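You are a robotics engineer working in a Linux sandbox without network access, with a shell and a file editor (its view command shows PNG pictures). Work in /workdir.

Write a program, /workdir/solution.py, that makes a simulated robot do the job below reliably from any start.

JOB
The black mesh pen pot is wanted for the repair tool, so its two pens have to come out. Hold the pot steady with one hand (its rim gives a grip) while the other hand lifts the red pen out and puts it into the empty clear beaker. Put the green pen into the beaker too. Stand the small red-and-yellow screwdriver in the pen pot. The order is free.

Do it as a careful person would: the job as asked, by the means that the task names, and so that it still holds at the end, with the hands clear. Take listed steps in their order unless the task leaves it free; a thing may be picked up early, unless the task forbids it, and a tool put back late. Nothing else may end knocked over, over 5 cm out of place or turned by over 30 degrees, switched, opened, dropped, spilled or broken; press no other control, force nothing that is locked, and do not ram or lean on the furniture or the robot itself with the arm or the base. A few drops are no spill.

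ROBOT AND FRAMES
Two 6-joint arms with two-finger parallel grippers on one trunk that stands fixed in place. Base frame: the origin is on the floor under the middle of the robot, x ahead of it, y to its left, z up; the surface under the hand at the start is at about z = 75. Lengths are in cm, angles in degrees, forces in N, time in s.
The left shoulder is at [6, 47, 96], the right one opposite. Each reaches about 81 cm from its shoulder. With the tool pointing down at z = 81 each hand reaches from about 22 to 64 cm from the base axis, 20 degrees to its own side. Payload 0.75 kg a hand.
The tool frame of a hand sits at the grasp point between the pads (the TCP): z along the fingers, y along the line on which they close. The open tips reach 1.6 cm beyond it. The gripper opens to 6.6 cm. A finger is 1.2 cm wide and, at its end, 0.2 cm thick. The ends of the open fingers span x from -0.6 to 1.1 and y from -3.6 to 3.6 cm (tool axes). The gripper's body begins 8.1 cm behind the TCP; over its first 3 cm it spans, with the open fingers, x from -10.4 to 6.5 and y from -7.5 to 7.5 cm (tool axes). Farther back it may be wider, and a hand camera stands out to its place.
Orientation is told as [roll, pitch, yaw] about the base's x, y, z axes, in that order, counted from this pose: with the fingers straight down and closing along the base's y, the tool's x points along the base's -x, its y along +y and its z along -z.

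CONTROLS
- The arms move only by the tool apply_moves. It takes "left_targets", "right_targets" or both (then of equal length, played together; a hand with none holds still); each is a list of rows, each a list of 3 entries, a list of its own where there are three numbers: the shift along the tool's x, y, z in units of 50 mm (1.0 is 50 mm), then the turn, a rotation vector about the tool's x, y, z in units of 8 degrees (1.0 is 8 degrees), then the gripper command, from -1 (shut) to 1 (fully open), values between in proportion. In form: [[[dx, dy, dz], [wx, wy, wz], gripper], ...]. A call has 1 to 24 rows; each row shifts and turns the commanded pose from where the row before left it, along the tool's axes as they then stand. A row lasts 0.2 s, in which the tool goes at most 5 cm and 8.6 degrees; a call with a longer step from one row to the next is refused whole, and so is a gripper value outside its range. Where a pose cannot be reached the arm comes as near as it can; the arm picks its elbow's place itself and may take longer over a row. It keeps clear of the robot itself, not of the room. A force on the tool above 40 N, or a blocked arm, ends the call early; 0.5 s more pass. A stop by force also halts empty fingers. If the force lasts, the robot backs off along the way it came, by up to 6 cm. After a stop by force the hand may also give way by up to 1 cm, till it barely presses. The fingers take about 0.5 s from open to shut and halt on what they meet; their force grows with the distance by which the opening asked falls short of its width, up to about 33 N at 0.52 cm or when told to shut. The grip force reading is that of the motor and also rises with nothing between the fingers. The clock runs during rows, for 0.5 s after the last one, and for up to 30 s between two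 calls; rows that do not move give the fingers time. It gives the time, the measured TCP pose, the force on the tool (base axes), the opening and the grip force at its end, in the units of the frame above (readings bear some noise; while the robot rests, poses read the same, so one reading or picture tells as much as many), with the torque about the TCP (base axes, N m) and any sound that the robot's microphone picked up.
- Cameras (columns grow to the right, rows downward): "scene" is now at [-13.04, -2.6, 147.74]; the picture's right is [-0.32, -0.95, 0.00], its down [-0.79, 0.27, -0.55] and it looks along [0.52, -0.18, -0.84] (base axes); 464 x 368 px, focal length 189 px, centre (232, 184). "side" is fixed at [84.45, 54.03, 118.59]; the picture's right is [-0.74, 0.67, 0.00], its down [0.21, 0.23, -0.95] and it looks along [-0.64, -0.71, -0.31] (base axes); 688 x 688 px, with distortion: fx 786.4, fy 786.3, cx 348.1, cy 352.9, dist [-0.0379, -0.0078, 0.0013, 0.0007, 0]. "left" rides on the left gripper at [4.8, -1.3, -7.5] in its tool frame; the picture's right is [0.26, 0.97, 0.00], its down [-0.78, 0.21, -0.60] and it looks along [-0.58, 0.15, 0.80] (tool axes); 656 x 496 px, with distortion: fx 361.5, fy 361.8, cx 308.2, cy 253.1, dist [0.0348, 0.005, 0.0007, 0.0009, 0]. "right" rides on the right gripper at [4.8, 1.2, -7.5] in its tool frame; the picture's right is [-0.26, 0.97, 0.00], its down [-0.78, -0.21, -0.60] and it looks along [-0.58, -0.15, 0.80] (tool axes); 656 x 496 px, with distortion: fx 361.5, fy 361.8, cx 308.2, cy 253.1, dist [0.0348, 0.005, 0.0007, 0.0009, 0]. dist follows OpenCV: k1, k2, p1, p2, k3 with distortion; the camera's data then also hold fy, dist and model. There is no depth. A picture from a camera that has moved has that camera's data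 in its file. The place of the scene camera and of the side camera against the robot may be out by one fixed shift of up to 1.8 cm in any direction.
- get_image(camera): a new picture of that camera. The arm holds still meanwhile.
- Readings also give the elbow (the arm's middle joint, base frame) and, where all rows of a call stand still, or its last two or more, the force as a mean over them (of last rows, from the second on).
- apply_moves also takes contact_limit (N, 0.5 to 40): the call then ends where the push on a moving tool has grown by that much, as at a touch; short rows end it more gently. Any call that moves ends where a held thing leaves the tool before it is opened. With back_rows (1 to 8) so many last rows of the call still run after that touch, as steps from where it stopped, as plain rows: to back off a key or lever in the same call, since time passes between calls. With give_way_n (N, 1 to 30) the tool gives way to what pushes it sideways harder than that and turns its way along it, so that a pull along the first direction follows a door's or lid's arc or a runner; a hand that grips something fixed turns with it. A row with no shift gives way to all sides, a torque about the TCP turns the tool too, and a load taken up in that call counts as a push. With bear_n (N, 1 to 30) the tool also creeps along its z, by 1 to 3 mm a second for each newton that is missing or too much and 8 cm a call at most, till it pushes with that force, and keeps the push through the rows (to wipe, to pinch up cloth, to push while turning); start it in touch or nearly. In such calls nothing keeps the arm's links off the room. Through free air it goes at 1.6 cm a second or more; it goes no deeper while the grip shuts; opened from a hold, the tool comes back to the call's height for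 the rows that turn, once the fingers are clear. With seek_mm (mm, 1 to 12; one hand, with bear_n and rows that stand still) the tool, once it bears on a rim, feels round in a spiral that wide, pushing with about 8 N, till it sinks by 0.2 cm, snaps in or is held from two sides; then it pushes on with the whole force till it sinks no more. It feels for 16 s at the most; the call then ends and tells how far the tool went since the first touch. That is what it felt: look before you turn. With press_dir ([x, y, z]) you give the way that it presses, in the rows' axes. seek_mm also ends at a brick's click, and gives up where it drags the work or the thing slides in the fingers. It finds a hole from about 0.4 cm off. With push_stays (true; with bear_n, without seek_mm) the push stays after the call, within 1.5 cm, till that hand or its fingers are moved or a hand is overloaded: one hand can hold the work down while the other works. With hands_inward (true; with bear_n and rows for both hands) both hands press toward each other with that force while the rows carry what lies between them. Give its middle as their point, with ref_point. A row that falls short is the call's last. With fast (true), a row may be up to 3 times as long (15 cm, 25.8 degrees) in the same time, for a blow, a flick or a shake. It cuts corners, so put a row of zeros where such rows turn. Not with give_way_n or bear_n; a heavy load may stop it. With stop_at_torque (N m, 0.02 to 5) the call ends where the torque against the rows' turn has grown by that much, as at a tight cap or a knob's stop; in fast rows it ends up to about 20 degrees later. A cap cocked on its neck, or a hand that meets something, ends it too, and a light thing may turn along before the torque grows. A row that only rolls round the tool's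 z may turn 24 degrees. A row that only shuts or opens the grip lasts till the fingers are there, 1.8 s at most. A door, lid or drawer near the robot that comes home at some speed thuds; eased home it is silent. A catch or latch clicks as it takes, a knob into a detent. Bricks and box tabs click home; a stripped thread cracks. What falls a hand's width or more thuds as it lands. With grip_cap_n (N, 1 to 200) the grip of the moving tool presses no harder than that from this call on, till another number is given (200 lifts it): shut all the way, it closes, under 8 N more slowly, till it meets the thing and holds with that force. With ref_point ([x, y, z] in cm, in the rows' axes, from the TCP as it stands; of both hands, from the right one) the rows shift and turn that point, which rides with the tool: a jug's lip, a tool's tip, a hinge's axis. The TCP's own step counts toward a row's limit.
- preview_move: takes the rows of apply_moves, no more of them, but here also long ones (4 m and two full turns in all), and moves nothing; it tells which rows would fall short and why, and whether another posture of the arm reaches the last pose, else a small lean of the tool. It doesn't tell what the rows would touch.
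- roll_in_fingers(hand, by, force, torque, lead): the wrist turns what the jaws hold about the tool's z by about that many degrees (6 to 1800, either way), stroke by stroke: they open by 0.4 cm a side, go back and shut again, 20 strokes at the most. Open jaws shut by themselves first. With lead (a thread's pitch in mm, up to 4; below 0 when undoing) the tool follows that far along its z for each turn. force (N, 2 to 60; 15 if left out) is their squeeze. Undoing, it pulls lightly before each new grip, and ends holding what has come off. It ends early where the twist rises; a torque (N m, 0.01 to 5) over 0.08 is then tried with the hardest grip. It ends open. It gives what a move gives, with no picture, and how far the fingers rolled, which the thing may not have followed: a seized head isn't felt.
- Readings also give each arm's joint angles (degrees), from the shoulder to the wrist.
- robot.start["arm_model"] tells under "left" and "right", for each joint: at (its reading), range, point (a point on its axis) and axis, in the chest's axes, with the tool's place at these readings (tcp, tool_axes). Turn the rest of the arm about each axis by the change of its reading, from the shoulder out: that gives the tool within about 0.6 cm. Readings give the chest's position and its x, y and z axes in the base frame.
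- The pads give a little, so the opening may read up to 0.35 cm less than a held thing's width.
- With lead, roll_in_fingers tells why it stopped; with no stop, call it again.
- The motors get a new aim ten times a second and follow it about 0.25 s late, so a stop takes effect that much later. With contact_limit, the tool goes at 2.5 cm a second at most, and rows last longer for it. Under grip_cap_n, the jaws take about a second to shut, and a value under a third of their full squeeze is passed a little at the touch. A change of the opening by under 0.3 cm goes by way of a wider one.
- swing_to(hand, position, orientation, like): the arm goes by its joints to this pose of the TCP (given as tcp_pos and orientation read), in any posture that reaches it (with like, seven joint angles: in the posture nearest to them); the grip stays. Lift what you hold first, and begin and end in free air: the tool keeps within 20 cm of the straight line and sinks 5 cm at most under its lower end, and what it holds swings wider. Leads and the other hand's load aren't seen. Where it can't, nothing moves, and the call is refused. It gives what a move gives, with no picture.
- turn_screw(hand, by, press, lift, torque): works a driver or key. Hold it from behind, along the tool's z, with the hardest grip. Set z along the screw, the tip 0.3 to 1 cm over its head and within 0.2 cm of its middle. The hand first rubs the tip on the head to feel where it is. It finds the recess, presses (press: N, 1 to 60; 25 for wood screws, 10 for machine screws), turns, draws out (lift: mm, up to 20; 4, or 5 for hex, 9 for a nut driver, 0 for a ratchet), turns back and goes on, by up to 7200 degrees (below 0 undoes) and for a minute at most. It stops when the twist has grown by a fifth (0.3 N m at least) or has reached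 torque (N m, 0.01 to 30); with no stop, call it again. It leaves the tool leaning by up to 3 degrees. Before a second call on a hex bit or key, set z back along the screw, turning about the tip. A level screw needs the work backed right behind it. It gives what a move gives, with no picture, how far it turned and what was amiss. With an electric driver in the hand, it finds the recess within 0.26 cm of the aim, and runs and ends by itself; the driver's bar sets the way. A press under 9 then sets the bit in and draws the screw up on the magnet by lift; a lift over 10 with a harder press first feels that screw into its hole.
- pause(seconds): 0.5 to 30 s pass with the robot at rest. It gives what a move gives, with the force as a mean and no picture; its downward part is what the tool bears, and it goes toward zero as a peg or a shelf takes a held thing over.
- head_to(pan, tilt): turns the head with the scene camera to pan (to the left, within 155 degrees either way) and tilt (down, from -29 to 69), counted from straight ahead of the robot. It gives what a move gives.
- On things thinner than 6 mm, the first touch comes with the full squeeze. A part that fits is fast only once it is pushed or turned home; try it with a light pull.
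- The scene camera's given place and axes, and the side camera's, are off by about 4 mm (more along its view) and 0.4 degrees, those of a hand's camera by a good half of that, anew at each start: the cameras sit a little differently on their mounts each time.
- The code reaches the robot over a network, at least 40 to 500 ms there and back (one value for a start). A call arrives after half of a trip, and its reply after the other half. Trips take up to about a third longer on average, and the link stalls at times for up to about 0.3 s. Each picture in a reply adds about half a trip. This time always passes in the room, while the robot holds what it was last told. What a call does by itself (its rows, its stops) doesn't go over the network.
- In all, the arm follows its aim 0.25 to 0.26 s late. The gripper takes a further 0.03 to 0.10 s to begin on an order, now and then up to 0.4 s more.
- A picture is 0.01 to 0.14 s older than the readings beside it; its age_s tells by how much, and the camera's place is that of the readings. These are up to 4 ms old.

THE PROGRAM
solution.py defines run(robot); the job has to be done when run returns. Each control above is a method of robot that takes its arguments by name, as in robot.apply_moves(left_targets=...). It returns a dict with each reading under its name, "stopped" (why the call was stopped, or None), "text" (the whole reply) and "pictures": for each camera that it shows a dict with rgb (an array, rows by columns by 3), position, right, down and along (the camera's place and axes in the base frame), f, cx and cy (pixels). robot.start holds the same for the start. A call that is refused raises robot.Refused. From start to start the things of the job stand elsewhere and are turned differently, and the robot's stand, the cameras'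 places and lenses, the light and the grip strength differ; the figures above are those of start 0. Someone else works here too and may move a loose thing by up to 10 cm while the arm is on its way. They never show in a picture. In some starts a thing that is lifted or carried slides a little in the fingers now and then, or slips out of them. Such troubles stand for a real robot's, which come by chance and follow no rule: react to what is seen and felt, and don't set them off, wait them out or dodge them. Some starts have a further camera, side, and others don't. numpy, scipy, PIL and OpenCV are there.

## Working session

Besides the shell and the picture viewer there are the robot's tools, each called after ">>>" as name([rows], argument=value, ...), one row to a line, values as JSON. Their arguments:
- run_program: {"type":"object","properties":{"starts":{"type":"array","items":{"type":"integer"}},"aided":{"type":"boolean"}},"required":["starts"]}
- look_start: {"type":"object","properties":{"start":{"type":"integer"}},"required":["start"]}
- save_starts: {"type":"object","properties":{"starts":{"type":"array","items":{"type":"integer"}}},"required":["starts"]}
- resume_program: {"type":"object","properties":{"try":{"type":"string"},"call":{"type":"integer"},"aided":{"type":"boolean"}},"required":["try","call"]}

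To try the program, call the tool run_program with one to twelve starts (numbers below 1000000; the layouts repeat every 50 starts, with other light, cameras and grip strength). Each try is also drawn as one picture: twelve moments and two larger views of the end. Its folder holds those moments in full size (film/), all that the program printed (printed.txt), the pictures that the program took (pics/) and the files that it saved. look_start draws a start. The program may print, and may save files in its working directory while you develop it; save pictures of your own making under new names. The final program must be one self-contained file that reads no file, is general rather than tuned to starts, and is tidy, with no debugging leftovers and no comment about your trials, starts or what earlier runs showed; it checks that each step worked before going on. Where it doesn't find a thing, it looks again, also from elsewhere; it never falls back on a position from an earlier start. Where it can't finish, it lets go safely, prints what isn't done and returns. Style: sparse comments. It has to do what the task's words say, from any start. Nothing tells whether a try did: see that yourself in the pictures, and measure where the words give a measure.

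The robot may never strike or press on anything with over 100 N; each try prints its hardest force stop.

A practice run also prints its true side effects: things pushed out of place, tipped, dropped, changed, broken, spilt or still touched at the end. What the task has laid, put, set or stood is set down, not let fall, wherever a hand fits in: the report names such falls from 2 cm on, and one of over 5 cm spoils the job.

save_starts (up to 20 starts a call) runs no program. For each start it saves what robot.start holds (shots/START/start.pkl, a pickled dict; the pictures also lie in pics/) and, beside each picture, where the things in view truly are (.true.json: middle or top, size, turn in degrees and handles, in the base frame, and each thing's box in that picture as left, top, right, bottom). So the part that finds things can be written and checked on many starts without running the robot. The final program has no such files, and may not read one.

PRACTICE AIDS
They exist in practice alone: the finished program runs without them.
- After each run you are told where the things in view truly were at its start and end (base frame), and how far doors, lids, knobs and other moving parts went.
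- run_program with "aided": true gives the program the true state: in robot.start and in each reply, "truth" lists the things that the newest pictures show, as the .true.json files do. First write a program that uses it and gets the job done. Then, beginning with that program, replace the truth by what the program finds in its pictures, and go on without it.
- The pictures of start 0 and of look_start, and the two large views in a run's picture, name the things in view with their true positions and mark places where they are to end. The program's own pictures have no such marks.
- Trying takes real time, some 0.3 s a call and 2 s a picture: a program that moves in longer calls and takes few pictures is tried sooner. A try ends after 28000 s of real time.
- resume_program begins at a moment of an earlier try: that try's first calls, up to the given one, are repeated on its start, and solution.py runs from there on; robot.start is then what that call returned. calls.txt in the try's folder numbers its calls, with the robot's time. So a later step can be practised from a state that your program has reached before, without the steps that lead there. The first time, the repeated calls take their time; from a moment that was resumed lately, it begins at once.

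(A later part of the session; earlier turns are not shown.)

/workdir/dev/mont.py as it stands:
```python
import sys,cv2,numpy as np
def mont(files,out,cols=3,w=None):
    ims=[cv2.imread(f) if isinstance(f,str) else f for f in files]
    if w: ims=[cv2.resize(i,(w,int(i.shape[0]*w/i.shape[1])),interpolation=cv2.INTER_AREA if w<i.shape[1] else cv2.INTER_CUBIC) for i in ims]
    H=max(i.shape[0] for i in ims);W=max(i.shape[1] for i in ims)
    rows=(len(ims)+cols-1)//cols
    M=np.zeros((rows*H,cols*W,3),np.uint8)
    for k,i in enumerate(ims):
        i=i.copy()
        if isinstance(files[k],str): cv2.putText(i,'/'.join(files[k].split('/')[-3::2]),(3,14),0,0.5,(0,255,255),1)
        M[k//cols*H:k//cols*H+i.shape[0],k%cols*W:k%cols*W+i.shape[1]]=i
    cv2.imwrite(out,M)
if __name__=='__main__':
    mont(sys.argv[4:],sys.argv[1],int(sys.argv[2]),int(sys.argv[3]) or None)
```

```bash
cd /workdir; cat src/g_plan.py src/h_look.py
```

```text
# ---------------------------------------------------------------- planning

RIM_GAP, PEN_GAP, TABLE_GAP = 2.8, 1.6, 2.2
# The fingertips meet the table when they seem this far above a lying rod's underside.
TOUCH = 0.27


class Plans:
    """Candidate poses, as arrays with one entry for each; indexing selects among them."""

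    def __init__(self, **fields):
        vars(self).update(fields)

    def __getitem__(self, index):
        return Plans(**{name: values[index] for name, values in vars(self).items()})

    def best(self, count):
        order = np.argsort(self.cost)[:count]
        return self[order[np.isfinite(self.cost[order])]]

    def least(self):
        return self.cost.min(initial=np.inf)

    def first(self, purpose):
        if self.least() == np.inf:
            raise NoRoom(f"no free pose {purpose}")
        return self[np.argmin(self.cost)]


def barrier(value, least, wanted):
    """A cost that rises from 0 at the wanted value to 1 at the least one allowed."""
    return np.where(value > least, (shortfall(value, wanted) / (wanted - least)) ** 2, np.inf)


class Bench:
    """What is known of the things and the arms, and the poses that it leaves free."""

    def __init__(self, robot):
        self.robot = robot
        self.left, self.right = Arm(robot, "left"), Arm(robot, "right")
        self.vessels = self.pot, self.beaker = pen_pot(), beaker()
        self.pens, self.driver = [pen("red pen", RED), pen("green pen", GREEN)], screwdriver()
        self.rods = self.pens + [self.driver]
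        self.holder = None

    def other(self, arm):
        return self.left if arm is self.right else self.right

    def contents(self, vessel):
        return [rod for rod in self.rods if rod.place is vessel]

    @staticmethod
    def padded(arm, q, gap=None):
        """The arm's spheres, grown by what its unknown tilt may add."""
        centres, radii = arm.spheres(q, gap)
        lever = norm(centres - arm.forward(q)[0][..., None, :], axis=-1)
        return centres, radii + np.minimum(0.06 * lever, 1)

    def room(self, arm, q, gap=None, close=False, alone=False):
        """Clearance at postures; with `close` the fingers and load may come near the work."""
        centres, radii = self.padded(arm, q, gap)
        x, y, z = np.moveaxis(centres, -1, 0)
        free = np.minimum(z - TABLE, outside(CLUTTER_FRONT - x, z - CLUTTER_TOP))
        for vessel in self.vessels:
            if vessel.foot is None:
                free = np.minimum(free, outside(STAND_FRONT - x, z - TABLE - 14))
                continue
            aside = norm(centres[..., :2] - vessel.foot[:2], axis=-1) - vessel.radius
            above = z - vessel.foot[2] - vessel.height
            free = np.minimum(free, outside(aside, above) if close else outside(aside - 1, above - 2))
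            for top in (rod.spheres()[-4:] for rod in self.contents(vessel)):
                free = np.minimum(free, (distances(centres, top[:, :3]) - top[:, 3]).min(-1))
        if close:
            free[..., FINGERS_AND_LOAD] = np.inf
        for limit in (outside(x - STAND_FRONT, z - STAND_TOP), outside(60 - x, 25 - y), 76 - x):
            free = np.minimum(free, limit)
        if not alone:
            others, sizes = self.padded(self.other(arm), self.other(arm).q)
            free = np.minimum(free, (distances(centres, others) - sizes).min(-1))
        own = distances(centres[..., HOUSING, :], centres[..., FOREARM, :]).min((-1, -2)) - 5
        return np.minimum((free - radii).min(-1), own)

    def route(self, arm, goal, gap):
        """Corners of a free way in joint space to a posture."""
        t = np.linspace(0, 1, 17)[1:, None]
        ends = np.array([arm.q, goal])
        given = self.room(arm, ends, gap)
        for count, scatter in ((1, 0), (50, 0.15), (120, 0.3), (200, 0.5)):
            share = RNG.uniform(0.15, 0.85, (count, 1))
            via = arm.q + share * (goal - arm.q) + scatter * RNG.normal(size=(count, 6)) / EFFORT ** 0.5
            paths = np.concatenate([arm.q + t * (via[:, None] - arm.q),
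                                    via[:, None] + t * (goal - via[:, None])], 1)
            away = distances(arm.forward(paths)[0], arm.forward(ends)[0])
            wanted = np.minimum((given - 0.3 + 0.2 * away).min(-1), 2.0)
            fine = (self.room(arm, paths, gap) > wanted).all(1) & (arm.leeway(via) > -3 * DEG)
            if fine.any():
                length = norm((via[:, None] - ends) * EFFORT, axis=-1).sum(1)
                return [via[np.argmin(np.where(fine, length, np.inf))], goal]
        raise NoRoom(f"no free way for the {arm.name} arm")

    def rate(self, arm, plans, gap, alone=False):
        """Add the arm's share to the costs: at the entry, the pose itself and the exit."""
        stations = np.stack([plans.p + plans.entry, plans.p, plans.p + plans.exit], 1)
        plans.q = arm.solve(stations, plans.R[:, None])
        plans.cost = (plans.cost + 2 * barrier(arm.leeway(plans.q).min(1), 0, 15 * DEG)
                      + barrier(-np.ptp(plans.q, axis=1).max(1), -70 * DEG, -30 * DEG)
                      + 0.3 * norm((plans.q[:, 0] - arm.q) * EFFORT, axis=1))
        plans = plans.best(1500)
        plans.cost += 4 * barrier(self.room(arm, plans.q, gap, True, alone).min(1), 0, 2.2)
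        return plans

    def eye_cost(self, arm, p, R, point):
        """A cost for the other arm's standing between a hand's camera and a point."""
        eye = (p + R @ arm.eye)[:, None]
        line = point + np.linspace(0.2, 0.9, 8)[:, None] * (eye - point)
        centres, radii = self.other(arm).spheres(self.other(arm).q)
        return 0.5 * shortfall((distances(line, centres) - radii).min((1, 2)), 2.5)

    def view_pose(self, arm, point, distance, leans, near=None, shunned=()):
        """A posture from which the point shows above the fingers, off the shunned directions."""
        n = 3000
        back = heading(azimuths(n), RNG.uniform(*leans, n) * DEG)
        row = -0.48 if arm.load else -0.3
        sight = np.c_[RNG.uniform(-0.2, 0.2, n), np.full(n, row), np.ones(n)] @ arm.sight
        R = frame(-back, RNG.normal(size=(n, 3))) @ inverse(frame(sight, [1, 0, 0]))
        extra = RNG.exponential(0.2, n)
        p = point + back * distance * (1 + extra[:, None]) - R @ arm.eye
        q = arm.solve(p, R)
        cost = (2 * extra + barrier(arm.leeway(q), 0, 10 * DEG) + self.eye_cost(arm, p, R, point)
                + norm((q - (arm.q if near is None else near)) * EFFORT, axis=1))
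        for direction in shunned:
            cost += 3 * shortfall(angle_between(back, direction), 38 * DEG)
        plans = Plans(q=q, cost=cost).best(500)
        plans.cost += barrier(self.room(arm, plans.q, None if arm.load else FULL_GAP), 0.5, 3)
        return plans.first("to look from").q

    def rim_grasps(self, arm):
        n, pot = 700, self.pot
        radial = heading(azimuths(n))
        along = np.cross(UP, radial) * RNG.choice([-1, 1], (n, 1))
        slant = RNG.uniform(38, 60, (n, 1)) * DEG
        z = np.sin(slant) * along - np.cos(slant) * UP
        R = frame(z, np.cross(radial, z) * RNG.choice([-1, 1], (n, 1)))
        depth = 0.45 + 0.9 * np.cos(slant)
        tip = pot.foot + 3.78 * radial + (pot.height - depth) * UP + depth * np.tan(slant) * along
        p, entry = tip - R @ TIP, 4.5 * unit(UP - z)
        cost = 2 * shortfall(-slant[:, 0], -45 * DEG)
        for rod in self.contents(pot):
            clear = finger_room(p + np.array([0, 0.5, 1])[:, None, None] * entry, R, RIM_GAP,
                                rod.spheres(24)[12:]).min(0)
            cost += 2 * barrier(clear, 0.3, 1.5)
        return self.rate(arm, Plans(p=p, R=R, entry=entry, exit=entry, cost=cost), RIM_GAP, True)

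    @staticmethod
    def pinches(arm, rod, z):
        """Pinches across a rod; `pivot` is the angle from the tool's z to the rod's foot."""
        closing = np.cross(z, rod.axis) * RNG.choice([-1, 1], (len(z), 1))
        R, s = frame(z, np.cross(closing, z)), RNG.uniform(*rod.grips, len(z))
        p = rod.at(s) - R @ PINCH
        pivot = np.arctan2(-R[..., 0] @ rod.axis, -z @ rod.axis)
        cost = (barrier(-angle_between(z, -UP), -65 * DEG, -30 * DEG)
                + 3 * barrier(-abs(pivot), -105 * DEG, -45 * DEG)
                + barrier(arm.leeway(arm.solve(p, R)), 0, DEG))
        return Plans(p=p, R=R, s=s, pivot=pivot, cost=cost + 0.5 * shortfall(-s, -10.5))

    def table_grasps(self, arm, rod, alone):
        n, across = 1000, unit(np.cross(UP, rod.axis))
        z = -UP @ rotation(RNG.uniform(-50, 50, (n, 1)) * DEG * across)
        plans = self.pinches(arm, rod, z)
        lowest = (plans.p + plans.R @ TIP)[:, 2] - 0.5 * abs(plans.R[:, 2, 0])
        under = rod.at(plans.s)[:, 2] - rod.radius(plans.s) + TOUCH
        plans.p += z * ((under - lowest) / z[:, 2])[:, None]
        plans.entry, plans.exit = 5 * unit(UP - z), np.tile(7 * UP, (n, 1))
        return self.rate(arm, plans, TABLE_GAP, alone)

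    def rod_grasps(self, arm, rod, alone=False):
        n, vessel = 40000, rod.place
        if vessel not in self.vessels:
            return self.table_grasps(arm, rod, alone)
        z = -heading(azimuths(n), np.arccos(RNG.uniform(0.45, 1, n)))
        plans = self.pinches(arm, rod, z)
        aside = RNG.uniform(-1, 1, (n, 3)) * [0.3, 0.6, 0] * RNG.choice([0, 1, 1], (n, 1))
        y, steep = plans.R[..., 1], RNG.choice([0, 0.4, 1, 3], (n, 1))
        plans.p += turned(plans.R, aside)
        plans.entry = 5 * unit(rod.axis + steep * (UP - y * y[:, 2:]))
        plans.exit = np.tile(vessel.foot + (vessel.height + 2.5) * UP - rod.foot, (n, 1))
        # The hand's camera sees a held rod best at a pivot of about 15 degrees.
        plans.cost += (3 * shortfall(abs(plans.pivot + 22 * DEG), 30 * DEG) + norm(aside, axis=1) / 2
                       + np.minimum(2.5 * shortfall(-abs(plans.pivot - 15 * DEG), -10 * DEG), 1.2))
        body = rod.at(np.linspace(*rod.grips, 12) + 0.25)
        plans.cost += 4 * barrier(bite(plans.p, plans.R, PEN_GAP, body), 0.1, 0.65)
        rim = vessel.spheres()
        rim = rim[norm(rim[:, :3] - rod.at(11), axis=1) < 4]
        plans = plans[finger_room(plans.p, plans.R, PEN_GAP, rim) > 0].best(n)
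        way = plans.p + np.array([0, 0.12, 0.25, 0.45])[:, None, None] * plans.entry
        swept = -bite(way, plans.R, PEN_GAP, rim[:, :3]) - rim[0, 3]
        clear = np.minimum(finger_room(way, plans.R, PEN_GAP, rim), swept)
        plans.cost += 2 * barrier(clear.min(0), -0.05, 0.4)
        for other in self.contents(vessel):
            top = other.spheres(36)[20:]
            plans.cost += barrier(finger_room(plans.p + plans.entry, plans.R, PEN_GAP, top), 0.3, 1.5)
            if other is not rod:
                # A finger that comes down along a neighbour just wedges it aside.
                weight = 0.7 + 8 * angle_between(plans.entry, other.axis)
                plans.cost += weight * barrier(finger_room(way, plans.R, PEN_GAP, top).min(0), -1, 0.2)
                plans.cost += 4 * barrier(-bite(way, plans.R, PEN_GAP, top[:, :3]).max(0), 0, 0.65)
        plans = plans.best(1500)
        plans.cost += self.eye_cost(arm, plans.p + plans.entry, plans.R, rod.at(8)) * (not alone)
        return self.rate(arm, plans, PEN_GAP, alone)

    def placings(self, arm, rod, vessel, alone=False):
        """Poses that stand the held rod on the vessel's floor, leaning toward the rim."""
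        n = 10000
        foot = disc(n, vessel.bore - rod.radius(0) - 0.4)
        head = disc(n, vessel.bore - rod.girth - 0.4)
        axis = unit(head + vessel.height * UP - foot)
        R = frame(axis, RNG.normal(size=(n, 3))) @ frame(rod.axis, [0, 1, 0]).T
        margin = vessel.bore - np.maximum(norm(foot, axis=1) + rod.radius(0),
                                          norm(head, axis=1) + rod.girth)
        cost = 2 * barrier(margin, 0.3, 1.3) + 0.25 * (vessel.bore - dot(head, unit(head - foot)))
        foot += vessel.foot + (FLOOR + 0.5) * UP
        plans = Plans(p=foot - R @ rod.foot, R=R, entry=axis * (vessel.height + 2) / axis[:, 2:],
                      exit=5 * unit(0.6 * UP - R[..., 2]), foot=foot, cost=cost)
        plans.cost += (barrier(-angle_between(R[..., 2], -UP), -80 * DEG, -35 * DEG)
                       + barrier(arm.leeway(arm.solve(plans.p, R)), 0, DEG))
        for neighbour in self.contents(vessel):
            line = foot[:, None] + np.linspace(0, 1.2, 20)[:, None] * plans.entry[:, None]
            spheres = neighbour.spheres(20)
            clear = (distances(line, spheres[:, :3]) - spheres[:, 3]).min((1, 2)) - rod.girth
            plans.cost += 5 * barrier(clear, -0.2, 1.2)
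            plans.cost += 2 * barrier(finger_room(plans.p, R, rod.free_gap, spheres[12:]), 0, 1)
        plans = plans.best(2500)
        plans.cost += 2 * barrier(finger_room(plans.p, plans.R, rod.free_gap, vessel.spheres()), 0, 1)
        return self.rate(arm, plans, rod.free_gap, alone)

    def holds(self, holder):
        """Grasps of the pot's rim, rated also by the room that they leave the other hand."""
        worker, plans = self.other(holder), self.rim_grasps(holder).best(150)
        centres, radii = self.padded(holder, plans.q[:, 1], 0.5)

        def beside(options):
            options = options.best(1500)
            count = len(options.cost)
            options = options[RNG.uniform(size=count) * np.sqrt(np.arange(count)) < 1.6]
            others, sizes = self.padded(worker, options.q[:, 1:], PEN_GAP)
            clear = [((distances(others, c) - r).min(-1) - sizes).min((1, 2))
                     for c, r in zip(centres, radii)]
            costs = options.cost + 4 * barrier(np.reshape(clear, (len(radii), len(sizes))), 0, 2.5)
            return costs.min(1, initial=np.inf)

        carried = pen("pen", RED)
        carried.axis = -heading(0, 25 * DEG)
        carried.foot = TIP - 12 * carried.axis
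        plans.cost += 2 * beside(self.placings(worker, carried, self.beaker, alone=True))
        takes = np.array([beside(self.rod_grasps(worker, rod, alone=True))
                          for rod in self.pens if rod.place is self.pot])
        plans.cost += takes.min(0) + 0.5 * np.minimum(takes.max(0), 7)
        return plans
# ---------------------------------------------------------------- looking

ON_TABLE = "table"
TILT_COV = np.eye(3) * (2.3 * DEG) ** 2
NEAR_SPOTS = [(29, y) for y in (10, -10, 28, -28)] + [(42, y) for y in (15, -15, 35, -35)]
FAR_SPOTS = [(55, -12), (55, 12), (50, -30), (65, -10)]


class Lookout(Bench):
    """Finds the things and keeps track of them."""

    def go(self, arm, q, opening=FULL_GAP, may_displace=True):
        opening = None if arm.load else opening
        try:
            corners = self.route(arm, q, max(arm.gap, opening or 0))
        except NoRoom:
            if not may_displace or self.holder:
                raise
            self.rest(self.other(arm), may_displace=False)
            corners = self.route(arm, q, max(arm.gap, opening or 0))
        arm.follow(corners, opening)

    def rest(self, arm, may_displace=True):
        waist = -20 * np.sign(arm.shoulder[1])
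        q = np.array([waist, -8, 88, 0, 92, waist]) * DEG
        if norm(q - arm.q) > 5 * DEG:
            self.go(arm, q, arm.opening, may_displace)

    def snap(self, arm):
        picture = self.robot.get_image(camera=arm.name)["pictures"][arm.name]
        return View(picture, arm, self.other(arm))

    def look_at(self, arm, point, distance, leans, **wishes):
        self.go(arm, self.view_pose(arm, point, distance, leans, **wishes))
        return self.snap(arm)

    def spot_vessel(self, view, arm, vessel, around=None):
        """Fit a vessel where it was seen last, or anywhere in the picture around a point."""
        guesses = None
        if around is None:
            prior = np.r_[vessel.foot[:2], (TABLE + vessel.foot[2]) / 2, 0.7 * arm.tilt]
            cov = vessel.cov + np.diag([0.5, 0.5, 0.35]) ** 2
        else:
            prior, cov = np.r_[around[:2], TABLE, 0, 0, 0], np.diag([30, 30, 0.45]) ** 2
            grid = np.mgrid[-24:25:3.5, -24:25:3.5].reshape(2, -1).T
            guesses = prior + np.pad(grid, [(0, 0), (0, 4)])
            shown = sample(view.free, view.pixels(guesses[:, :3] + vessel.height * UP)) > 0
            for known in self.vessels:
                if known is not vessel and known.foot is not None:
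                    shown &= norm(guesses[:, :3] - known.foot, axis=1) > 6
            guesses = guesses[shown & (guesses[:, 0] > STAND_FRONT)]
            if not len(guesses):
                return False
        x, cov, quality = vessel.fit(view, prior, block_diag(cov, TILT_COV), guesses)
        if quality < (0.5 if around is None else 0.6):
            return False
        for rod in self.contents(vessel):
            rod.foot = rod.foot + x[:3] - vessel.foot
        vessel.foot, vessel.cov, arm.tilt = x[:3], cov[:3, :3], x[3:]
        return True

    def spot_rod(self, view, arm, rod, place, around=None, within=25):
        if place is ON_TABLE:
            x, quality = rod.fit_lying(view, lambda s: norm(s[:, :2] - around[:2], axis=1) < within)
        else:
            x, quality = rod.fit_standing(view, place, arm.tilt)
        if quality > 0.45:
            rod.put(x, place)
        return quality > 0.45

    def follow_rod(self, view, arm, rod):
        """Renew the pose of a rod that ought to be about where it was."""
        if rod.place is ON_TABLE:
            rod.place = None
            return self.spot_rod(view, arm, rod, ON_TABLE, rod.at(7), 6)
        if not self.spot_vessel(view, arm, rod.place) and rod.place.shown(view, arm.tilt) > 45:
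            return False
        track(view, self.contents(rod.place), arm.tilt, 0.25)
        return track(view, [rod], arm.tilt, 0.08) > 0.3

    def inspect(self, arm, vessel, lean=60, **wishes):
        """A close picture of a vessel that also renews its place."""
        for _ in range(3):
            mouth = vessel.foot + (vessel.height - (0 if arm.load else 2)) * UP
            view = self.look_at(arm, mouth, 23 if arm.load else 19, (0, lean), **wishes)
            if self.spot_vessel(view, arm, vessel):
                return view
            if not self.spot_vessel(view, arm, vessel, mouth):
                wishes = {"shunned": [*wishes.get("shunned", []), view.eye - mouth]}
        for rod in self.contents(vessel):
            rod.place = None
        vessel.foot = None
        raise Trouble(f"the {vessel.name} is not where it was")

    def scan(self, arms, spots, level):
        """Yields pictures of spots on the table, each from the nearer free arm."""
        for spot in spots:
            point = np.r_[spot[:2], level]
            arm = min(arms, key=lambda arm: norm(arm.shoulder - point))
            if len(arms) > 1:
                self.rest(self.other(arm))
            try:
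                yield self.look_at(arm, point, 34, (0, 40)), arm, point
            except NoRoom:
                continue

    def find_vessel(self, arms, vessel):
        for view, arm, point in self.scan(arms, NEAR_SPOTS, TABLE + vessel.height):
            if self.spot_vessel(view, arm, vessel, point):
                view = self.look_at(arm, vessel.foot + vessel.height * UP, 22, (0, 50))
                if self.spot_vessel(view, arm, vessel):
                    return
                vessel.foot = None
        raise Trouble(f"the {vessel.name} was not found")

    def look_into(self, arm, vessel, rods, tries=3):
        """Renew the places of those rods that stand in the vessel."""
        shunned = [rod.axis for rod in self.contents(vessel)]
        for lean in (10, 25, 45)[:tries] if vessel is self.pot else (30, 45, 55)[:tries]:
            view = self.inspect(arm, vessel, lean, shunned=shunned)
            rods = [rod for rod in rods if not self.spot_rod(view, arm, rod, vessel)]
            if not rods:
                return
            shunned.append(view.eye - vessel.foot - 6 * UP)
        for rod in rods:
            rod.place = None

    def find_rod(self, arms, rod):
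        lost = [other for other in self.pens if other.place is None] if rod in self.pens else [rod]
        if rod in self.pens or rod.foot is not None:
            for vessel in self.vessels:
                arm = min(arms, key=lambda arm: norm(arm.p - vessel.foot))
                self.look_into(arm, vessel, [other for other in lost if other.place is None], 2)
                if rod.place:
                    return
        spots = FAR_SPOTS + NEAR_SPOTS
        if rod.foot is not None:
            spots = [rod.foot] + sorted(spots, key=lambda spot: norm(spot - rod.foot[:2]))
        for view, arm, point in self.scan(arms, spots, TABLE):
            if self.spot_rod(view, arm, rod, ON_TABLE, point):
                view = self.look_at(arm, rod.at(7), 22, (0, 50))
                if self.spot_rod(view, arm, rod, ON_TABLE, rod.at(7), 8):
                    return
                rod.place = None
        raise Trouble(f"the {rod.name} was not found")
```

```bash
cd /workdir; cat src/d_view.py src/e_vessel.py
```

```text
# ---------------------------------------------------------------- pictures

HIDDEN, DARK, RED, GREEN, YELLOW = range(-1, 4)
TINT = {DARK: 0.6, RED: 0.45, GREEN: 0.22, YELLOW: 0.45}
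WIRE, FLOOR = 0.17, 0.35

# Edges of one finger in the tool frame, y counted from its pad at the tip.
FINGER_EDGES = np.array([
    [[-0.25, 0.016, 1.53], [-1.839, 0.452, -3.0]],
    [[-0.05, 0.002, 1.674], [0.6, 0.002, 1.674]],
    [[0.857, 0.425, 1.3], [1.554, 1.756, -2.0]]])
FINGER_BLADE = np.array(
    [[x, y, 1.67] for x in (-0.2, 0.8) for y in (0, 0.28)]
    + [[x, y, -4.3] for x in (-2.3, 2.05) for y in (0.58, 2.7)]
    + [[x, y, -7.0] for x in (-2.8, 2.0) for y in (0.65, 2.8)])
FINGER_KNUCKLE = np.array([[1.9 + 1.05 * np.cos(a), y, -5.3 + 1.05 * np.sin(a)]
                           for a in np.arange(12) * 30 * DEG for y in (0.6, 2.8)])


class View:
    """A picture of a hand camera, placed by the arm's readings."""

    def __init__(self, picture, arm, other=None):
        self.picture, self.q, self.R = picture, arm.q, arm.R
        self.axes = np.array([picture["right"], picture["down"], picture["along"]])
        self.p = picture["position"] - arm.R @ arm.lens
        self.eye = self.p + arm.R @ arm.eye
        rgb = picture["rgb"].astype(np.float32)
        rgb *= 130 / max(np.percentile(rgb, 85), 30)
        self.rgb, self.cache = rgb, {}
        r, g, b = np.moveaxis(np.log(cv2.GaussianBlur(rgb, (0, 0), 0.8) + 12), -1, 0)
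        self.maps = np.stack([-np.sqrt(rgb.max(-1)) / 4, r - g, g - (r + b) / 2,
                              g - b - (r - g) / 2])
        self.levels = np.float32([-2.3, *np.median(self.maps[1:], axis=(1, 2))])
        hidden = np.zeros(rgb.shape[:2], np.uint8)
        for part in (FINGER_BLADE, FINGER_KNUCKLE):
            for side in (1, -1):
                corners = self.p + ((part + [0, arm.gap / 2, 0]) * [1, side, 1]) @ self.R.T
                cv2.fillConvexPoly(hidden, cv2.convexHull(self.pixels(corners).astype(np.int32)), 1)
        for centre, radius in zip(*other.spheres(other.q)) if other else ():
            depth = (centre - self.eye) @ self.axes[2]
            if depth > 0.5 * norm(centre - self.eye):
                size = int(picture["f"] * (radius + 0.3) / depth)
                cv2.circle(hidden, self.pixels(centre).astype(int).tolist(), size, 1, -1)
        self.free = 1 - cv2.dilate(hidden, np.ones((9, 9), np.uint8)).astype(np.float32)

    def pixels(self, points, tilt=None):
        """Where points appear when the hand truly is turned by `tilt` from its reading."""
        if tilt is not None:
            points = self.p + (points - self.p) @ rotation(tilt)
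        x, y, z = np.moveaxis((points - self.eye) @ self.axes.T, -1, 0)
        z = np.maximum(z, 0.3 * np.hypot(x, y) + 1e-6)
        x, y, pic = x / z, y / z, self.picture
        k1, k2, p1, p2 = pic.get("dist", np.zeros(5))[:4]
        r = np.minimum(x * x + y * y, 1.5)
        gain = 1 + k1 * r + k2 * r * r + 2 * (p1 * y + p2 * x)
        return np.stack([pic["cx"] - 0.5 + pic["f"] * (x * gain + p2 * r),
                         pic["cy"] - 0.5 + pic.get("fy", pic["f"]) * (y * gain + p1 * r)], -1)

    def spots(self, uv, level):
        """Where the pixels' rays meet a level plane."""
        xy = (uv + 0.5 - [self.picture["cx"], self.picture["cy"]]) / self.picture["f"]
        xy /= 1 + self.picture.get("dist", [0])[0] * dot(xy, xy)[:, None]
        rays = xy @ self.axes[:2] + self.axes[2]
        return self.eye + rays * (level - self.eye[2]) / np.minimum(rays[:, 2:], -1e-3)

    def true_eye(self, tilt):
        return self.p + rotation(tilt) @ (self.eye - self.p)

    def scale(self, point):
        return self.picture["f"] / norm(point - self.eye)

    def tint(self, uv, channel):
        return np.clip(sample(self.maps[channel] - self.levels[channel], uv) / TINT[channel], 0, 1)

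    def slopes(self, blur, wires=0):
        """Gradients of the maps; dark lines thinner than `wires` pixels are wiped out first."""
        key = round(blur * 2) / 2, int(wires / 2) * 2 + 1
        if key not in self.cache:
            brush = cv2.getStructuringElement(cv2.MORPH_ELLIPSE, (key[1], key[1]))
            maps = [cv2.morphologyEx(self.maps[DARK], cv2.MORPH_OPEN, brush), *self.maps[1:]]
            self.cache[key] = [np.dstack(np.gradient(cv2.GaussianBlur(m, (0, 0), key[0]))[::-1])
                               * np.float32(np.hypot(key[0], 1)) for m in maps]
        return self.cache[key]


def sample(image, uv):
    flat = uv.reshape(-1, 2).astype(np.float32)
    sheet = np.resize(flat, (len(flat) // 512 + 1, 512, 2))
    values = cv2.remap(image, sheet, None, cv2.INTER_LINEAR)
    return values.reshape(-1, *image.shape[2:])[:len(flat)].reshape(uv.shape[:-1] + image.shape[2:])


def drawn(view, points, inward, tilt=None):
    uv = view.pixels(points, tilt)
    return uv, unit(view.pixels(points + 0.02 * inward, tilt) - uv)


def fit_outline(outline, slopes, free, x, prior, cov, reaches, noise=3.0):
    """Pull an outline onto the picture's edges.

    outline(x) gives pixels, their inward normals and the map that rises inward at each.
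    Returns the parameters, their covariance, and the numbers of matched and visible points.
    """
    stiffness, x = np.linalg.inv(cov), np.array(x, float)
    for reach in reaches:
        uv, normal, channel = outline(x)
        offsets = np.arange(-reach - 0.5, reach + 0.6, 0.25)
        probes = uv[:, None] + offsets[:, None] * normal[:, None]
        rise = np.zeros(probes.shape[:2])
        for c in set(channel) - {HIDDEN}:
            pick = channel == c
            slope = sample(slopes[c], probes[pick])
            across = dot(slope, normal[pick, None, ::-1] * [1, -1])
            rise[pick] = dot(slope, normal[pick, None]) - 0.7 * abs(across)
        best = np.argmax(rise * np.exp(-0.5 * (offsets / reach) ** 2), axis=1)
        strength = np.clip(rise[np.arange(len(uv)), best] / 0.04 - 0.25, 0, 1)
        edge = uv + offsets[best, None] * normal
        visible = (np.minimum(sample(free, edge), sample(free, uv)) > 0.99) & (channel != HIDDEN)
        J = np.stack([dot(outline(x + 1e-4 * e)[0] - uv, normal) / 1e-4 for e in np.eye(len(x))], 1)
        miss = offsets[best]
        for _ in range(3):
            weight = visible * strength / (1 + (2.5 * miss / reach) ** 2) / noise ** 2
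            H = J.T @ (J * weight[:, None]) + stiffness
            step = np.linalg.solve(H, J.T @ (weight * offsets[best]) + stiffness @ (prior - x))
            miss = offsets[best] - J @ step
        x += step
    matched = visible * strength * (abs(miss) < 0.6 * reaches[-1])
    return x, np.linalg.inv(H), matched.sum(), visible.sum()


def best_shift(field, uv, normal, reach):
    """The best shift of an outline over a gradient field padded by `reach`, and its score."""
    size = 2 * reach + 1
    score = np.zeros((size, size), np.float32)
    for (u, v), (a, b) in zip(np.round(uv).astype(int).tolist(), normal.tolist()):
        if 0 <= u <= field.shape[2] - size and 0 <= v <= field.shape[1] - size:
            score += a * field[0, v:v + size, u:u + size] + b * field[1, v:v + size, u:u + size]
    _, top, _, place = cv2.minMaxLoc(score)
    return np.array(place) - reach, top


def calibrate(arm, picture):
    """Find where the camera sits on the hand from the outline of the open fingers."""
    arm.eye = arm.lens = arm.R.T @ (picture["position"] - arm.p)
    view = View(picture, arm)
    arm.sight = view.axes @ arm.R
    points, inward = [], []
    for side in (1, -1):
        for (a, b), count in zip(FINGER_EDGES, (24, 8, 20)):
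            points.append((np.linspace(a, b, count) + [0, arm.gap / 2, 0]) * [1, side, 1])
            normal = unit(np.cross((b - a) * [1, side, 1], points[-1] - arm.eye))
            core = [0.2, side * (arm.gap / 2 + 0.7), 0] - points[-1]
            inward.append(normal * np.sign(dot(normal, core))[:, None])
    points, inward = np.vstack(points), np.vstack(inward) @ arm.R.T

    def outline(shift):
        uv, normal = drawn(view, arm.p + (points - shift[..., None, :]) @ arm.R.T, inward)
        return uv, normal, np.full(len(points), DARK)

    shifts = RNG.normal(0, 0.28, (4000, 3))
    uv, normal, _ = outline(shifts)
    rise = dot(sample(view.slopes(3)[DARK], uv), normal)
    start = shifts[np.argmax(np.minimum(rise, 0.25).sum(1))]
    shift, _, matched, _ = fit_outline(outline, view.slopes(1), np.ones_like(view.free), start,
                                       np.zeros(3), np.eye(3) * 0.25 ** 2, (8, 4, 2.5, 2.5), 2.0)
    arm.eye = arm.lens + shift
    return matched / len(points) > 0.55
class Vessel:
    """A round vessel: its dark rings are (radius, height, half width, half height)."""

    def __init__(self, name, rim, base, bore, wires):
        self.name, self.rim, self.base, self.bore, self.wires = name, rim, base, bore, wires
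        self.radius, self.height = rim[0] + rim[2], rim[1] + rim[3]
        self.foot = self.cov = None

    def spheres(self):
        radius = (self.radius - self.bore) / 2
        ring = (self.bore + radius) * heading(np.arange(60) * 6 * DEG)
        return np.c_[self.foot + ring + (self.height - radius) * UP, np.full(60, radius)]

    def outline(self, view, x):
        """Edge pixels for the foot's place x[:3] and the hand's tilt x[3:]."""
        foot, eye = x[:3], view.true_eye(x[3:]) - x[:3]
        radial = heading(np.arange(48) * 7.5 * DEG)
        rings = [(self.rim, 1), (self.rim, -1)] + [(self.base, 1)] * bool(self.base)
        points, inward, hidden = [], [], []
        for ring, side in rings:
            centre = ring[0] * radial + ring[1] * UP
            normal = side * unit(np.cross(centre - eye, np.cross(UP, radial)))
            thickness = norm([ring[2] * dot(normal, radial), ring[3] * normal[:, 2]], 1.3, axis=0)
            points.append(centre + normal * thickness[:, None])
            inward.append(-normal)
            hidden.append(np.zeros(len(radial), bool))
            if self.base:
                radius, height, a, b = self.base if ring is self.rim else self.rim
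                ray = (points[-1] - eye) / np.minimum(points[-1] - eye, -0.1)[:, 2:]
                beyond = norm((eye + ray * (height - eye[2]))[:, :2], axis=1) - radius
                band = a + b * norm(ray[:, :2], axis=1)
                hidden[-1] = (beyond if ring is self.rim else abs(beyond)) < band
        uv, normal = drawn(view, foot + np.vstack(points), np.vstack(inward), x[3:])
        return uv, normal, np.where(np.concatenate(hidden), HIDDEN, DARK)

    def shown(self, view, tilt):
        """How many points of the outline a picture ought to show."""
        uv, _, channel = self.outline(view, np.r_[self.foot, tilt])
        return sample(view.free, uv) @ (channel == DARK)

    def fit(self, view, prior, cov, guesses=None):
        """The best fit in a picture: parameters, covariance and how much of it was seen."""
        def outline(x):
            return self.outline(view, x)

        def mouth(x):
            return view.pixels(x[:3] + self.height * UP, x[3:])

        if guesses is None:
            guesses = np.vstack([prior, RNG.multivariate_normal(prior, cov, 40)])
        scale = view.scale(np.median(guesses, axis=0)[:3] + self.height * UP)
        reach, grain = int(np.clip(2.5 * scale, 20, 36)), np.clip(scale / 18, 0.6, 1.5)
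        slope = view.slopes(1.5 * grain, self.wires * scale)[DARK]
        field = np.moveaxis(slope, -1, 0) * view.free / (norm(slope, axis=-1) + 0.03)
        field = np.pad(field, [(0, 0), (reach, reach), (reach, reach)])
        stiffness, starts = np.linalg.inv(cov), []
        for x in guesses:
            uv, normal, channel = outline(x)
            shift, score = best_shift(field, uv[channel == DARK], normal[channel == DARK], reach)
            J = np.stack([(mouth(x + 1e-4 * e) - mouth(x)) / 1e-4 for e in np.eye(6)], 1)
            x = x + cov @ J.T @ np.linalg.solve(J @ cov @ J.T + 0.01 * np.eye(2), shift)
            starts.append((score - 0.3 * (x - prior) @ stiffness @ (x - prior), x))
        starts = [x for _, x in sorted(starts, key=lambda start: -start[0])[:10]]
        slopes = view.slopes(1, self.wires * scale)
        fits = [fit_outline(outline, slopes, view.free, x, prior, cov,
                            grain * np.array([7, 5, 3.5, 2.5, 2.5])) for x in starts + [prior]]
        x, cov, matched, visible = max(
            fits, key=lambda f: f[2] - 0.5 * (f[0] - prior) @ stiffness @ (f[0] - prior))
        return x, cov, matched / max(visible, 50)


def pen_pot():
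    return Vessel("pen pot", (3.85, 9.45, 0.14, 0.35), (3.88, 0.53, 0.12, 0.53), 3.63, WIRE)


def beaker():
    return Vessel("beaker", (3.45, 9.35, 0.09, 0.14), None, 3.15, 0)
```

```bash
cd /workdir; cat src/f_rod.py; cat dev/wrap.py; cat dev/rp.py; cat dev/ed.py
```

```text
class Rod:
    """A pen or screwdriver, measured from the foot on which it is to stand.

    shape: (distance, radius); bands: (from, to, map that stands out there);
    borders: (distance, side on which the map is higher, map); metal, grips: (from, to).
    """

    def __init__(self, name, shape, bands, borders, metal, grips):
        self.name, self.shape, self.metal, self.grips = name, np.array(shape).T, metal, grips
        self.length, self.girth = shape[-1][0], self.shape[1].max()
        self.bands, self.free_gap = bands, 2 * self.girth + 0.9
        marks = [(s, turn, 0, channel) for a, b, channel in bands for turn in (-90, 90)
                 for s in np.linspace(a, b, int((b - a) / 0.4) + 1)]
        marks += [(s, turn, side, channel) for s, side, channel in borders
                  for turn in (-24, -8, 8, 24)]
        self.marks = np.array(marks).T
        self.foot = self.axis = self.place = None

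    def radius(self, s):
        return np.interp(s, *self.shape)

    def at(self, s):
        return self.foot + np.multiply.outer(s, self.axis)

    def spheres(self, count=12):
        s = np.linspace(0.3, self.length - 0.3, count)
        return np.c_[self.at(s), self.radius(s)]

    def outline(self, view, x, tilt):
        """Edge pixels for the foot at x[:3] and the axis through x[3:]."""
        s, turn, side, channel = self.marks[..., None]
        axis = unit(x[..., None, 3:] - x[..., None, :3])
        centre = x[..., None, :3] + s * axis
        across = unit(np.cross(axis, view.true_eye(tilt) - centre))
        radial = np.cos(turn * DEG) * np.cross(across, axis) + np.sin(turn * DEG) * across
        inward = np.where(side, side * axis, -radial)
        uv, normal = drawn(view, centre + self.radius(s) * radial, inward, tilt)
        return uv, normal, channel[:, 0].astype(int)

    def band(self, view, x, tilt, index=0):
        """For points along a band: whether they are in sight, and whether its colour is there."""
        a, b, channel = self.bands[index]
        axis = unit(x[..., None, 3:] - x[..., None, :3])
        uv = view.pixels(x[..., None, :3] + np.linspace(a, b, 12)[:, None] * axis, tilt)
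        return sample(view.free, uv), view.tint(uv, channel)

    def colour(self, view, x, tilt):
        free, tinted = self.band(view, x, tilt)
        share = dot(free, tinted) / np.maximum(free.sum(-1), 3)
        for index in range(1, len(self.bands)):
            free, tinted = self.band(view, x, tilt, index)
            share *= 1 - 0.7 * np.mean(free * (1 - tinted), axis=-1)
        return share

    def glint(self, view, x, tilt):
        """The share of the metal part that shows streaks along the rod."""
        points = x[:3] + np.linspace(*self.metal, 10)[:, None] * unit(x[3:] - x[:3])
        uv, width = view.pixels(points, tilt), 0.2 * view.scale(points[0])
        along = unit(uv[-1] - uv[0])
        across = along[::-1] * [1, -1]
        slope = sample(view.slopes(0.5)[DARK], uv + np.linspace(-width, width, 9)[:, None, None] * across)
        streak = np.mean(abs(slope @ across) - abs(slope @ along), axis=0)
        return np.mean(np.clip(streak / 0.08, 0, 1) * sample(view.free, uv))

    def contrast(self, view, guesses, tilt):
        """A rough score of each guess's edges."""
        scale = view.scale(np.median(guesses[:, 3:], axis=0))
        uv, normal, channel = self.outline(view, guesses, tilt)
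        slopes, score = view.slopes(max(0.2 * scale, 1.5), WIRE * scale), 0
        for c in set(channel):
            pick = channel == c
            rise = dot(sample(slopes[c], uv[:, pick]), normal[:, pick])
            score = score + dot(np.tanh(rise / 0.12), sample(view.free, uv[:, pick]))
        return score

    def fit(self, view, guesses, belief, tilt):
        """The best fit and its quality; belief(guess) gives a prior's mean and covariance."""
        def outline(x):
            return self.outline(view, x, tilt)

        guesses = guesses[np.argsort(-self.colour(view, guesses, tilt))[:1500]]
        score = self.contrast(view, guesses, tilt)
        scale = view.scale(np.median(guesses[:, 3:], axis=0))
        grain, fits = np.clip(scale / 18, 0.7, 1.6), []
        slopes = view.slopes(grain, WIRE * scale)
        for _ in range(10):
            guess = guesses[np.argmax(score)]
            score = score - 0.15 * score.max() * np.exp(-norm(guesses - guess, axis=1) / 2)
            prior, cov = belief(guess)
            x, _, matched, visible = fit_outline(outline, slopes, view.free, guess, prior, cov,
                                                 grain * np.array([5, 3.5, 2.5, 2.5]), 2.0)
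            matched -= 0.5 * (x - prior) @ np.linalg.solve(cov, x - prior)
            matched *= self.colour(view, x, tilt)
            fits.append((matched * (1 + self.glint(view, x, tilt)), matched / max(visible, 20), x))
        _, quality, x = max(fits, key=lambda fit: fit[0])
        return x, quality

    def fit_standing(self, view, vessel, tilt):
        """The rod stands on the vessel's floor and leans on its rim."""
        n, level = 8000, min(vessel.height, self.length - 1.2)
        give = 0.12 if self.length > vessel.height + 3 else 0.8

        def belief(guess):
            along = np.r_[0, 0, 0, unit(np.cross(UP, guess[3:] - vessel.foot))]
            return guess, np.diag([0.6, 0.6, 0.2, give, give, 0.02]) ** 2 + np.outer(along, along)

        foot = disc(n, vessel.bore - self.radius(0) + 0.1) + (FLOOR + 0.1) * UP
        head = heading(azimuths(n)) * (vessel.bore - 1.15 * self.girth) + level * UP
        return self.fit(view, np.hstack([foot, head]) + np.tile(vessel.foot, 2), belief, tilt)

    def fit_lying(self, view, allowed):
        """Guesses start from pixels of the rod's colour whose spots on the table are allowed."""
        a, b, channel = self.bands[0]
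        tint = view.maps[channel]
        rows, columns = np.nonzero((tint - cv2.blur(tint, (61, 61)) > 0.5 * TINT[channel]) * view.free)
        spots = view.spots(np.c_[columns, rows], TABLE + self.radius(self.grips[0]))
        spots = spots[allowed(spots)]
        if not len(spots):
            return None, 0
        cells = np.unique(np.round(spots / 0.3), axis=0) * 0.3
        n = min(40 * len(cells) + 2000, 30000)
        middle = cells[RNG.integers(len(cells), size=n)] + RNG.uniform(-0.15, 0.15, (n, 3))
        middle[:, 2] = spots[0, 2]
        axis = heading(azimuths(n))
        foot = middle - (a + b) / 2 * axis
        loose = np.kron(np.ones((2, 2)), np.diag([1, 1, 0.25])) + np.diag([0.5, 0.5, 0.2] * 2)
        return self.fit(view, np.hstack([foot, foot + self.length * axis]),
                        lambda guess: (guess, loose), np.zeros(3))

    def fit_held(self, view, like):
        """Its pose in the tool frame, slid or swung from that of `like`, and the pixels that tell so."""
        s = (PINCH - like.foot) @ like.axis
        best, sigma = np.zeros(4), [0.3, 0.2, 3 * DEG, 1 * DEG]
        for spread in (6, 1.5, 0.4):
            change = best + spread * RNG.normal(size=(1500, 4)) * RNG.uniform(size=(1500, 4))
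            change[0] = 0
            slide, aside, swing, skew = (change * sigma).T[..., None]
            axis = about(1, swing[:, 0]) @ like.axis + skew * [0, 1, 0]
            foot = like.at(s) + aside * np.cross(like.axis, [0, 1, 0]) - (s + slide) * axis
            cover = self.cover(view, view.p + foot @ view.R.T, axis @ view.R.T)
            doubt = np.log1p(change[:, ::2] ** 2).sum(1) + dot(change[:, 1::2], change[:, 1::2]) / 2
            k = np.argmax(cover - 1.5 * doubt - 3 * (doubt > 0))
            best = change[k]
        return np.r_[foot[k], foot[k] + axis[k]], cover[k]

    def cover(self, view, foot, axis):
        """For how many pixels of their length the bands show their colour rather than not."""
        across = unit(np.cross(axis, view.eye - foot))[:, None]
        turn, total = np.array([-40, 0, 40])[:, None, None, None] * DEG, 0
        facing = np.cos(turn) * np.cross(across, axis[:, None]) + np.sin(turn) * across
        for a, b, channel in self.bands:
            if channel != DARK:
                s = np.linspace(a - 0.2, b + 0.2, 24)[:, None]
                uv = view.pixels(foot[:, None] + s * axis[:, None] + self.radius(s) * facing)
                vote = np.maximum(2 * view.tint(uv, channel) - 1, -sample(view.free, uv))
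                total = total + dot(vote, norm(np.gradient(uv, axis=2), axis=-1)).mean(0)
        return total

    def put(self, x, place):
        self.foot, self.axis, self.place = x[:3], unit(x[3:] - x[:3]), place


def track(view, rods, tilt, spread):
    """Shift standing rods as one onto their edges; returns the share of those that were seen."""
    def outline(shift):
        parts = [rod.outline(view, x + shift, tilt) for rod, x in zip(rods, ends)]
        return [np.concatenate(part) for part in zip(*parts)]

    ends = [rod.at([0, 11]).ravel() for rod in rods]
    along = np.r_[0, 0, 0, unit(np.cross(UP, ends[0][3:] - rods[0].place.foot))]
    cov = spread ** 2 * (np.diag([1, 1, 0.5, 0.4, 0.4, 0.1]) ** 2 + np.outer(along, along))
    shifts = RNG.multivariate_normal(np.zeros(6), cov, 800)
    score = sum(rod.contrast(view, x + shifts, tilt) for rod, x in zip(rods, ends))
    start = shifts[np.argmax(score - 0.3 * dot(shifts @ np.linalg.inv(cov), shifts))]
    slopes = view.slopes(1.5, WIRE * view.scale(ends[0][3:]))
    shift, _, matched, visible = fit_outline(outline, slopes, view.free, start, np.zeros(6), cov,
                                             (5, 4, 4), 2.0)
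    for rod, x in zip(rods, ends):
        rod.put(x + shift, rod.place)
    return matched / max(visible, 12)


def pen(name, channel):
    return Rod(name, [(0, 0.42), (4, 0.5), (8.7, 0.48), (12.1, 0.42), (12.2, 0.33), (14.2, 0.08)],
               [(0.5, 8.4, channel), (9, 11.9, DARK)], [(0.1, 1, channel), (8.7, -1, channel)],
               (12.4, 13.8), (9.2, 12.2))


def screwdriver():
    shape = [(0, 0.12), (3.75, 0.14), (3.8, 0.33), (4.5, 0.42), (4.6, 0.53), (5.8, 0.65),
             (7.6, 0.65), (8.15, 0.5), (8.8, 0.62), (9.4, 0.66), (10, 0.62), (10.65, 0.52),
             (11.05, 0.68), (11.35, 0.87), (11.65, 0.6)]
    return Rod("screwdriver", shape,
               [(7.2, 10.45, RED), (4.1, 6.95, YELLOW), (11.35, 11.35, YELLOW)],
               [(3.8, 1, RED), (4.55, -1, RED), (7.07, 1, RED), (10.65, -1, RED)],
               (0.5, 3.5), (9.3, 9.6))
import pickle,glob,traceback,time,os
import numpy as np
class Rec:
    def __init__(s,robot):
        s._r=robot; s.start=robot.start; s.Refused=robot.Refused; s.log=[]; s.last=robot.start; s.n=0; s.views=[]
    def note(s,**k): s.log.append(('note',k,None))
    def __getattr__(s,n):
        def f(**k):
            o=getattr(s._r,n)(**k); s.log.append((n,k,o)); s.n+=1
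            if n!='get_image': s.last=o
            ex=[l for l in o['text'].split('\n') if any(w in l for w in('reach','sound','heard','slip','left the'))]
            if o['stopped'] or ex: s.say('  [call',s.n,n,o['stopped'],ex,']')
            return o
        return f
    def say(s,*a): print(s.n,*a,file=open('trace.txt','a'))
def load(files):
    g={}
    src='\n\n'.join(open(f).read() for f in files)
    open('/tmp/built.py','w').write(src)
    exec(compile(src,'/tmp/built.py','exec'),g); return g
def spy(g,r):
    import cv2
    np.set_printoptions(precision=2,suppress=True,linewidth=200); os.makedirs('ovl',exist_ok=True)
    def pr(*a): r.say('PRINT',*a); print(r.n,' '.join(map(str,a))[:110])
    g['print']=pr; g['say']=r.say
    def draw(view,uv,col,txt):
        if not hasattr(view,'im'): view.im=(255*(view.picture['rgb'][...,::-1]/255.)**.65).astype(np.uint8).copy(); view.k=0; view.n=r.n
        for u in uv: cv2.circle(view.im,np.round(np.clip(u,-999,999)*16).astype(int).tolist(),12,col,-1,cv2.LINE_AA,4)
        cv2.putText(view.im,f'{view.n} {txt}',(4,488-20*view.k),0,.55,col,1); view.k+=1; cv2.imwrite(f'ovl/{view.n:03d}.jpg',view.im)
    sn=g['Job'].snap
    def snap(s,arm):
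        v=sn(s,arm); r.views.append(dict(n=r.n,arm=arm.name,arms={a.name:dict(p=a.p,R=a.R,q=a.q,gap=a.gap,eye=a.eye,lens=a.lens,sight=a.sight,tilt=a.tilt,load=a.load and (a.load.name,a.load.foot,a.load.axis)) for a in s.arms},fits=[])); v.rec=r.views[-1]; draw(v,[],(255,255,255),arm.name); return v
    g['Job'].snap=snap
    V,R=g['Vessel'],g['Rod']; vf,rf=V.fit,R.fit
    def vfit(s,view,prior,cov,guesses=None):
        o=vf(s,view,prior,cov,guesses); x=o[0]; r.say('   ',s.name,'wide' if guesses is not None else '','q',np.round(o[2:],2),x[:3],'d',x[:3]-prior[:3],'tilt',np.degrees(x[3:]).round(1))
        view.rec['fits'].append((s.name,)+tuple(o)); u,_,c=s.outline(view,x); draw(view,u[c>=0],(0,255,0) if o[2]>.5 else (0,0,255),f'{s.name} {o[2]:.2f}'); return o
    def rfit(s,view,guesses,spread,tilt):
        x,q=rf(s,view,guesses,spread,tilt); r.say('   ',s.name,'q',round(q,2),x[:3],g['unit'](x[3:]-x[:3]))
        view.rec['fits'].append((s.name,x,tilt,q)); draw(view,s.outline(view,x,tilt)[0],(255,255,0) if q>.45 else (255,0,255),f'{s.name} {q:.2f}'); return x,q
    V.fit,R.fit=vfit,rfit
    fh=R.fit_held
    def hfit(s,view,like):
        x,q=fh(s,view,like); a=g['unit'](x[3:]-x[:3]); r.say('    held',s.name,'cover %.0f s %.1f pv %.0f'%(q,(g['PINCH']-x[:3])@a,np.degrees(np.arctan2(-a[0],-a[2]))))
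        if q>10: draw(view,s.outline(view,(view.p+x.reshape(2,3)@view.R.T).ravel(),np.zeros(3))[0],(255,255,0),f'held {s.name} {q:.0f}')
        return x,q
    R.fit_held=hfit
    tk=g['track']
    def track(view,rods,tilt,spread):
        a=rods[0].at(11.5); q=tk(view,rods,tilt,spread); r.say('    track',len(rods),rods[0].name,'q',round(q,2),'tool shift',(rods[0].at(11.5)-a)@view.R)
        if spread<.2: x=rods[0].at([0,11]).ravel(); view.rec['fits'].append((rods[0].name,x,tilt,q)); draw(view,rods[0].outline(view,x,tilt)[0],(255,255,0),f'track {q:.2f}')
        return q
    g['track']=track
    def wrapm(C,n,after=None):
        f=getattr(C,n)
        def w(s,*a,**k):
            if not after: r.say(n,*[getattr(x,'name',None) or (hasattr(x,'cost') and 'cost %.1f'%x.cost+(' s %.1f pivot %.0f'%(x.s,np.degrees(x.pivot)) if hasattr(x,'pivot') else '')) or '' for x in a])
            o=f(s,*a,**k)
            if after: after(s,*a,**k)
            return o
        setattr(C,n,w)
    for n in 'find_vessel find_rod look_into hold_pot release_pot pick stand close_in sink_onto put_back sort_out'.split():
        if hasattr(g['Job'],n): wrapm(g['Job'],n)
    wrapm(g['Arm'],'glide',lambda s,p,R,*a,**k:r.say('      glide',s.name,p,'err',s.p-p,'F',r.last[s.name+'_ft_force'],'gap',s.gap))
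    wrapm(g['Arm'],'heave',lambda s,h,*a,**k:r.say('      heave',s.name,round(h,2),s.p,'gap',s.gap))
    wrapm(g['Arm'],'grip',lambda s,o,*a,**k:r.say('      grip',s.name,o,'gap',s.gap,r.last[s.name+'_grasp_force']))
def go(robot,files):
    g=load(files); r=Rec(robot); spy(g,r)
    try: g['run'](r)
    except Exception as e: r.say(traceback.format_exc()); print('CRASH',repr(e))
    finally:
        for n,k,o in r.log:
            if o and n=='get_image':
                o.pop('text',None)
                for p in o['pictures'].values(): p.pop('rgb')
        pickle.dump(r.views,open('views.pkl','wb')); pickle.dump((robot.start,r.log),open('log.pkl','wb'))
from data import *
g=wrap.load(sorted(glob.glob('/workdir/src/*.py'))); globals().update(g)
def rviews(run,only=None):
    run=run if '/' in run else '/workdir/runs/'+run
    st,log=pickle.load(open(run+'/log.pkl','rb')); V=pickle.load(open(run+'/views.pkl','rb')); rb=types.SimpleNamespace(start=st)
    pics=[o for n,k,o in log if n=='get_image']; files=[f for f in sorted(glob.glob(run+'/pics/*.png')) if '/000_' not in f]
    for rec,o,f in zip(V,pics,files):
        if only and not only(rec): continue
        A={h:Arm(rb,h) for h in('left','right')}
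        for h in A:
            vars(A[h]).update(rec['arms'][h]); l=A[h].load
            if l: A[h].load=mk(l[0]); A[h].load.foot,A[h].load.axis=l[1:]
        h=rec['arm']; pic=dict(o['pictures'][h]); pic['rgb']=cv2.imread(f)[...,::-1].copy()
        v=View(pic,A[h],A['left' if h=='right' else 'right']); v.rec=rec; v.arm=A[h]; v.n=rec['n']; v.truth=o.get('truth'); v.run=run.split('/')[-1]
        yield v
def mk(n): return {'red pen':lambda:pen('red pen',RED),'green pen':lambda:pen('green pen',GREEN),'screwdriver':screwdriver,'pen pot':pen_pot,'beaker':beaker}[n]()
def vessel_of(v):
    f=[f for f in v.rec['fits'] if f[0] in('pen pot','beaker')][-1]; ve=mk(f[0]); ve.foot=f[1][:3]; return ve,f[1][3:]
names=lambda rec:[f[0] for f in rec['fits']]
def ed(name,*pairs):
    p='/workdir/src/'+name; s=open(p).read()
    for a,b in zip(pairs[::2],pairs[1::2]):
        if isinstance(a,tuple):
            i=s.index(a[0]); j=s.index(a[1],i+1); s=s[:i]+b+s[j:]
        else:
            assert s.count(a)==1,(name,s.count(a),a); s=s.replace(a,b)
    open(p,'w').write(s)
```

```bash
cd /workdir; ls runs/017_start4/pics runs/018_start5/pics; python dev/mont.py dev/m1.png 2 700 runs/017_start4/pics/*left.png runs/017_start4/pics/*right.png runs/018_start5/pics/*left.png runs/018_start5/pics/*right.png
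```

```text
runs/017_start4/pics:
047_left.json
047_left.png
048_right.json
048_right.png
049_scene.json
049_scene.png
050_side.json
050_side.png

runs/018_start5/pics:
068_left.json
068_left.png
069_right.json
069_right.png
070_scene.json
070_scene.png
071_side.json
071_side.png
```

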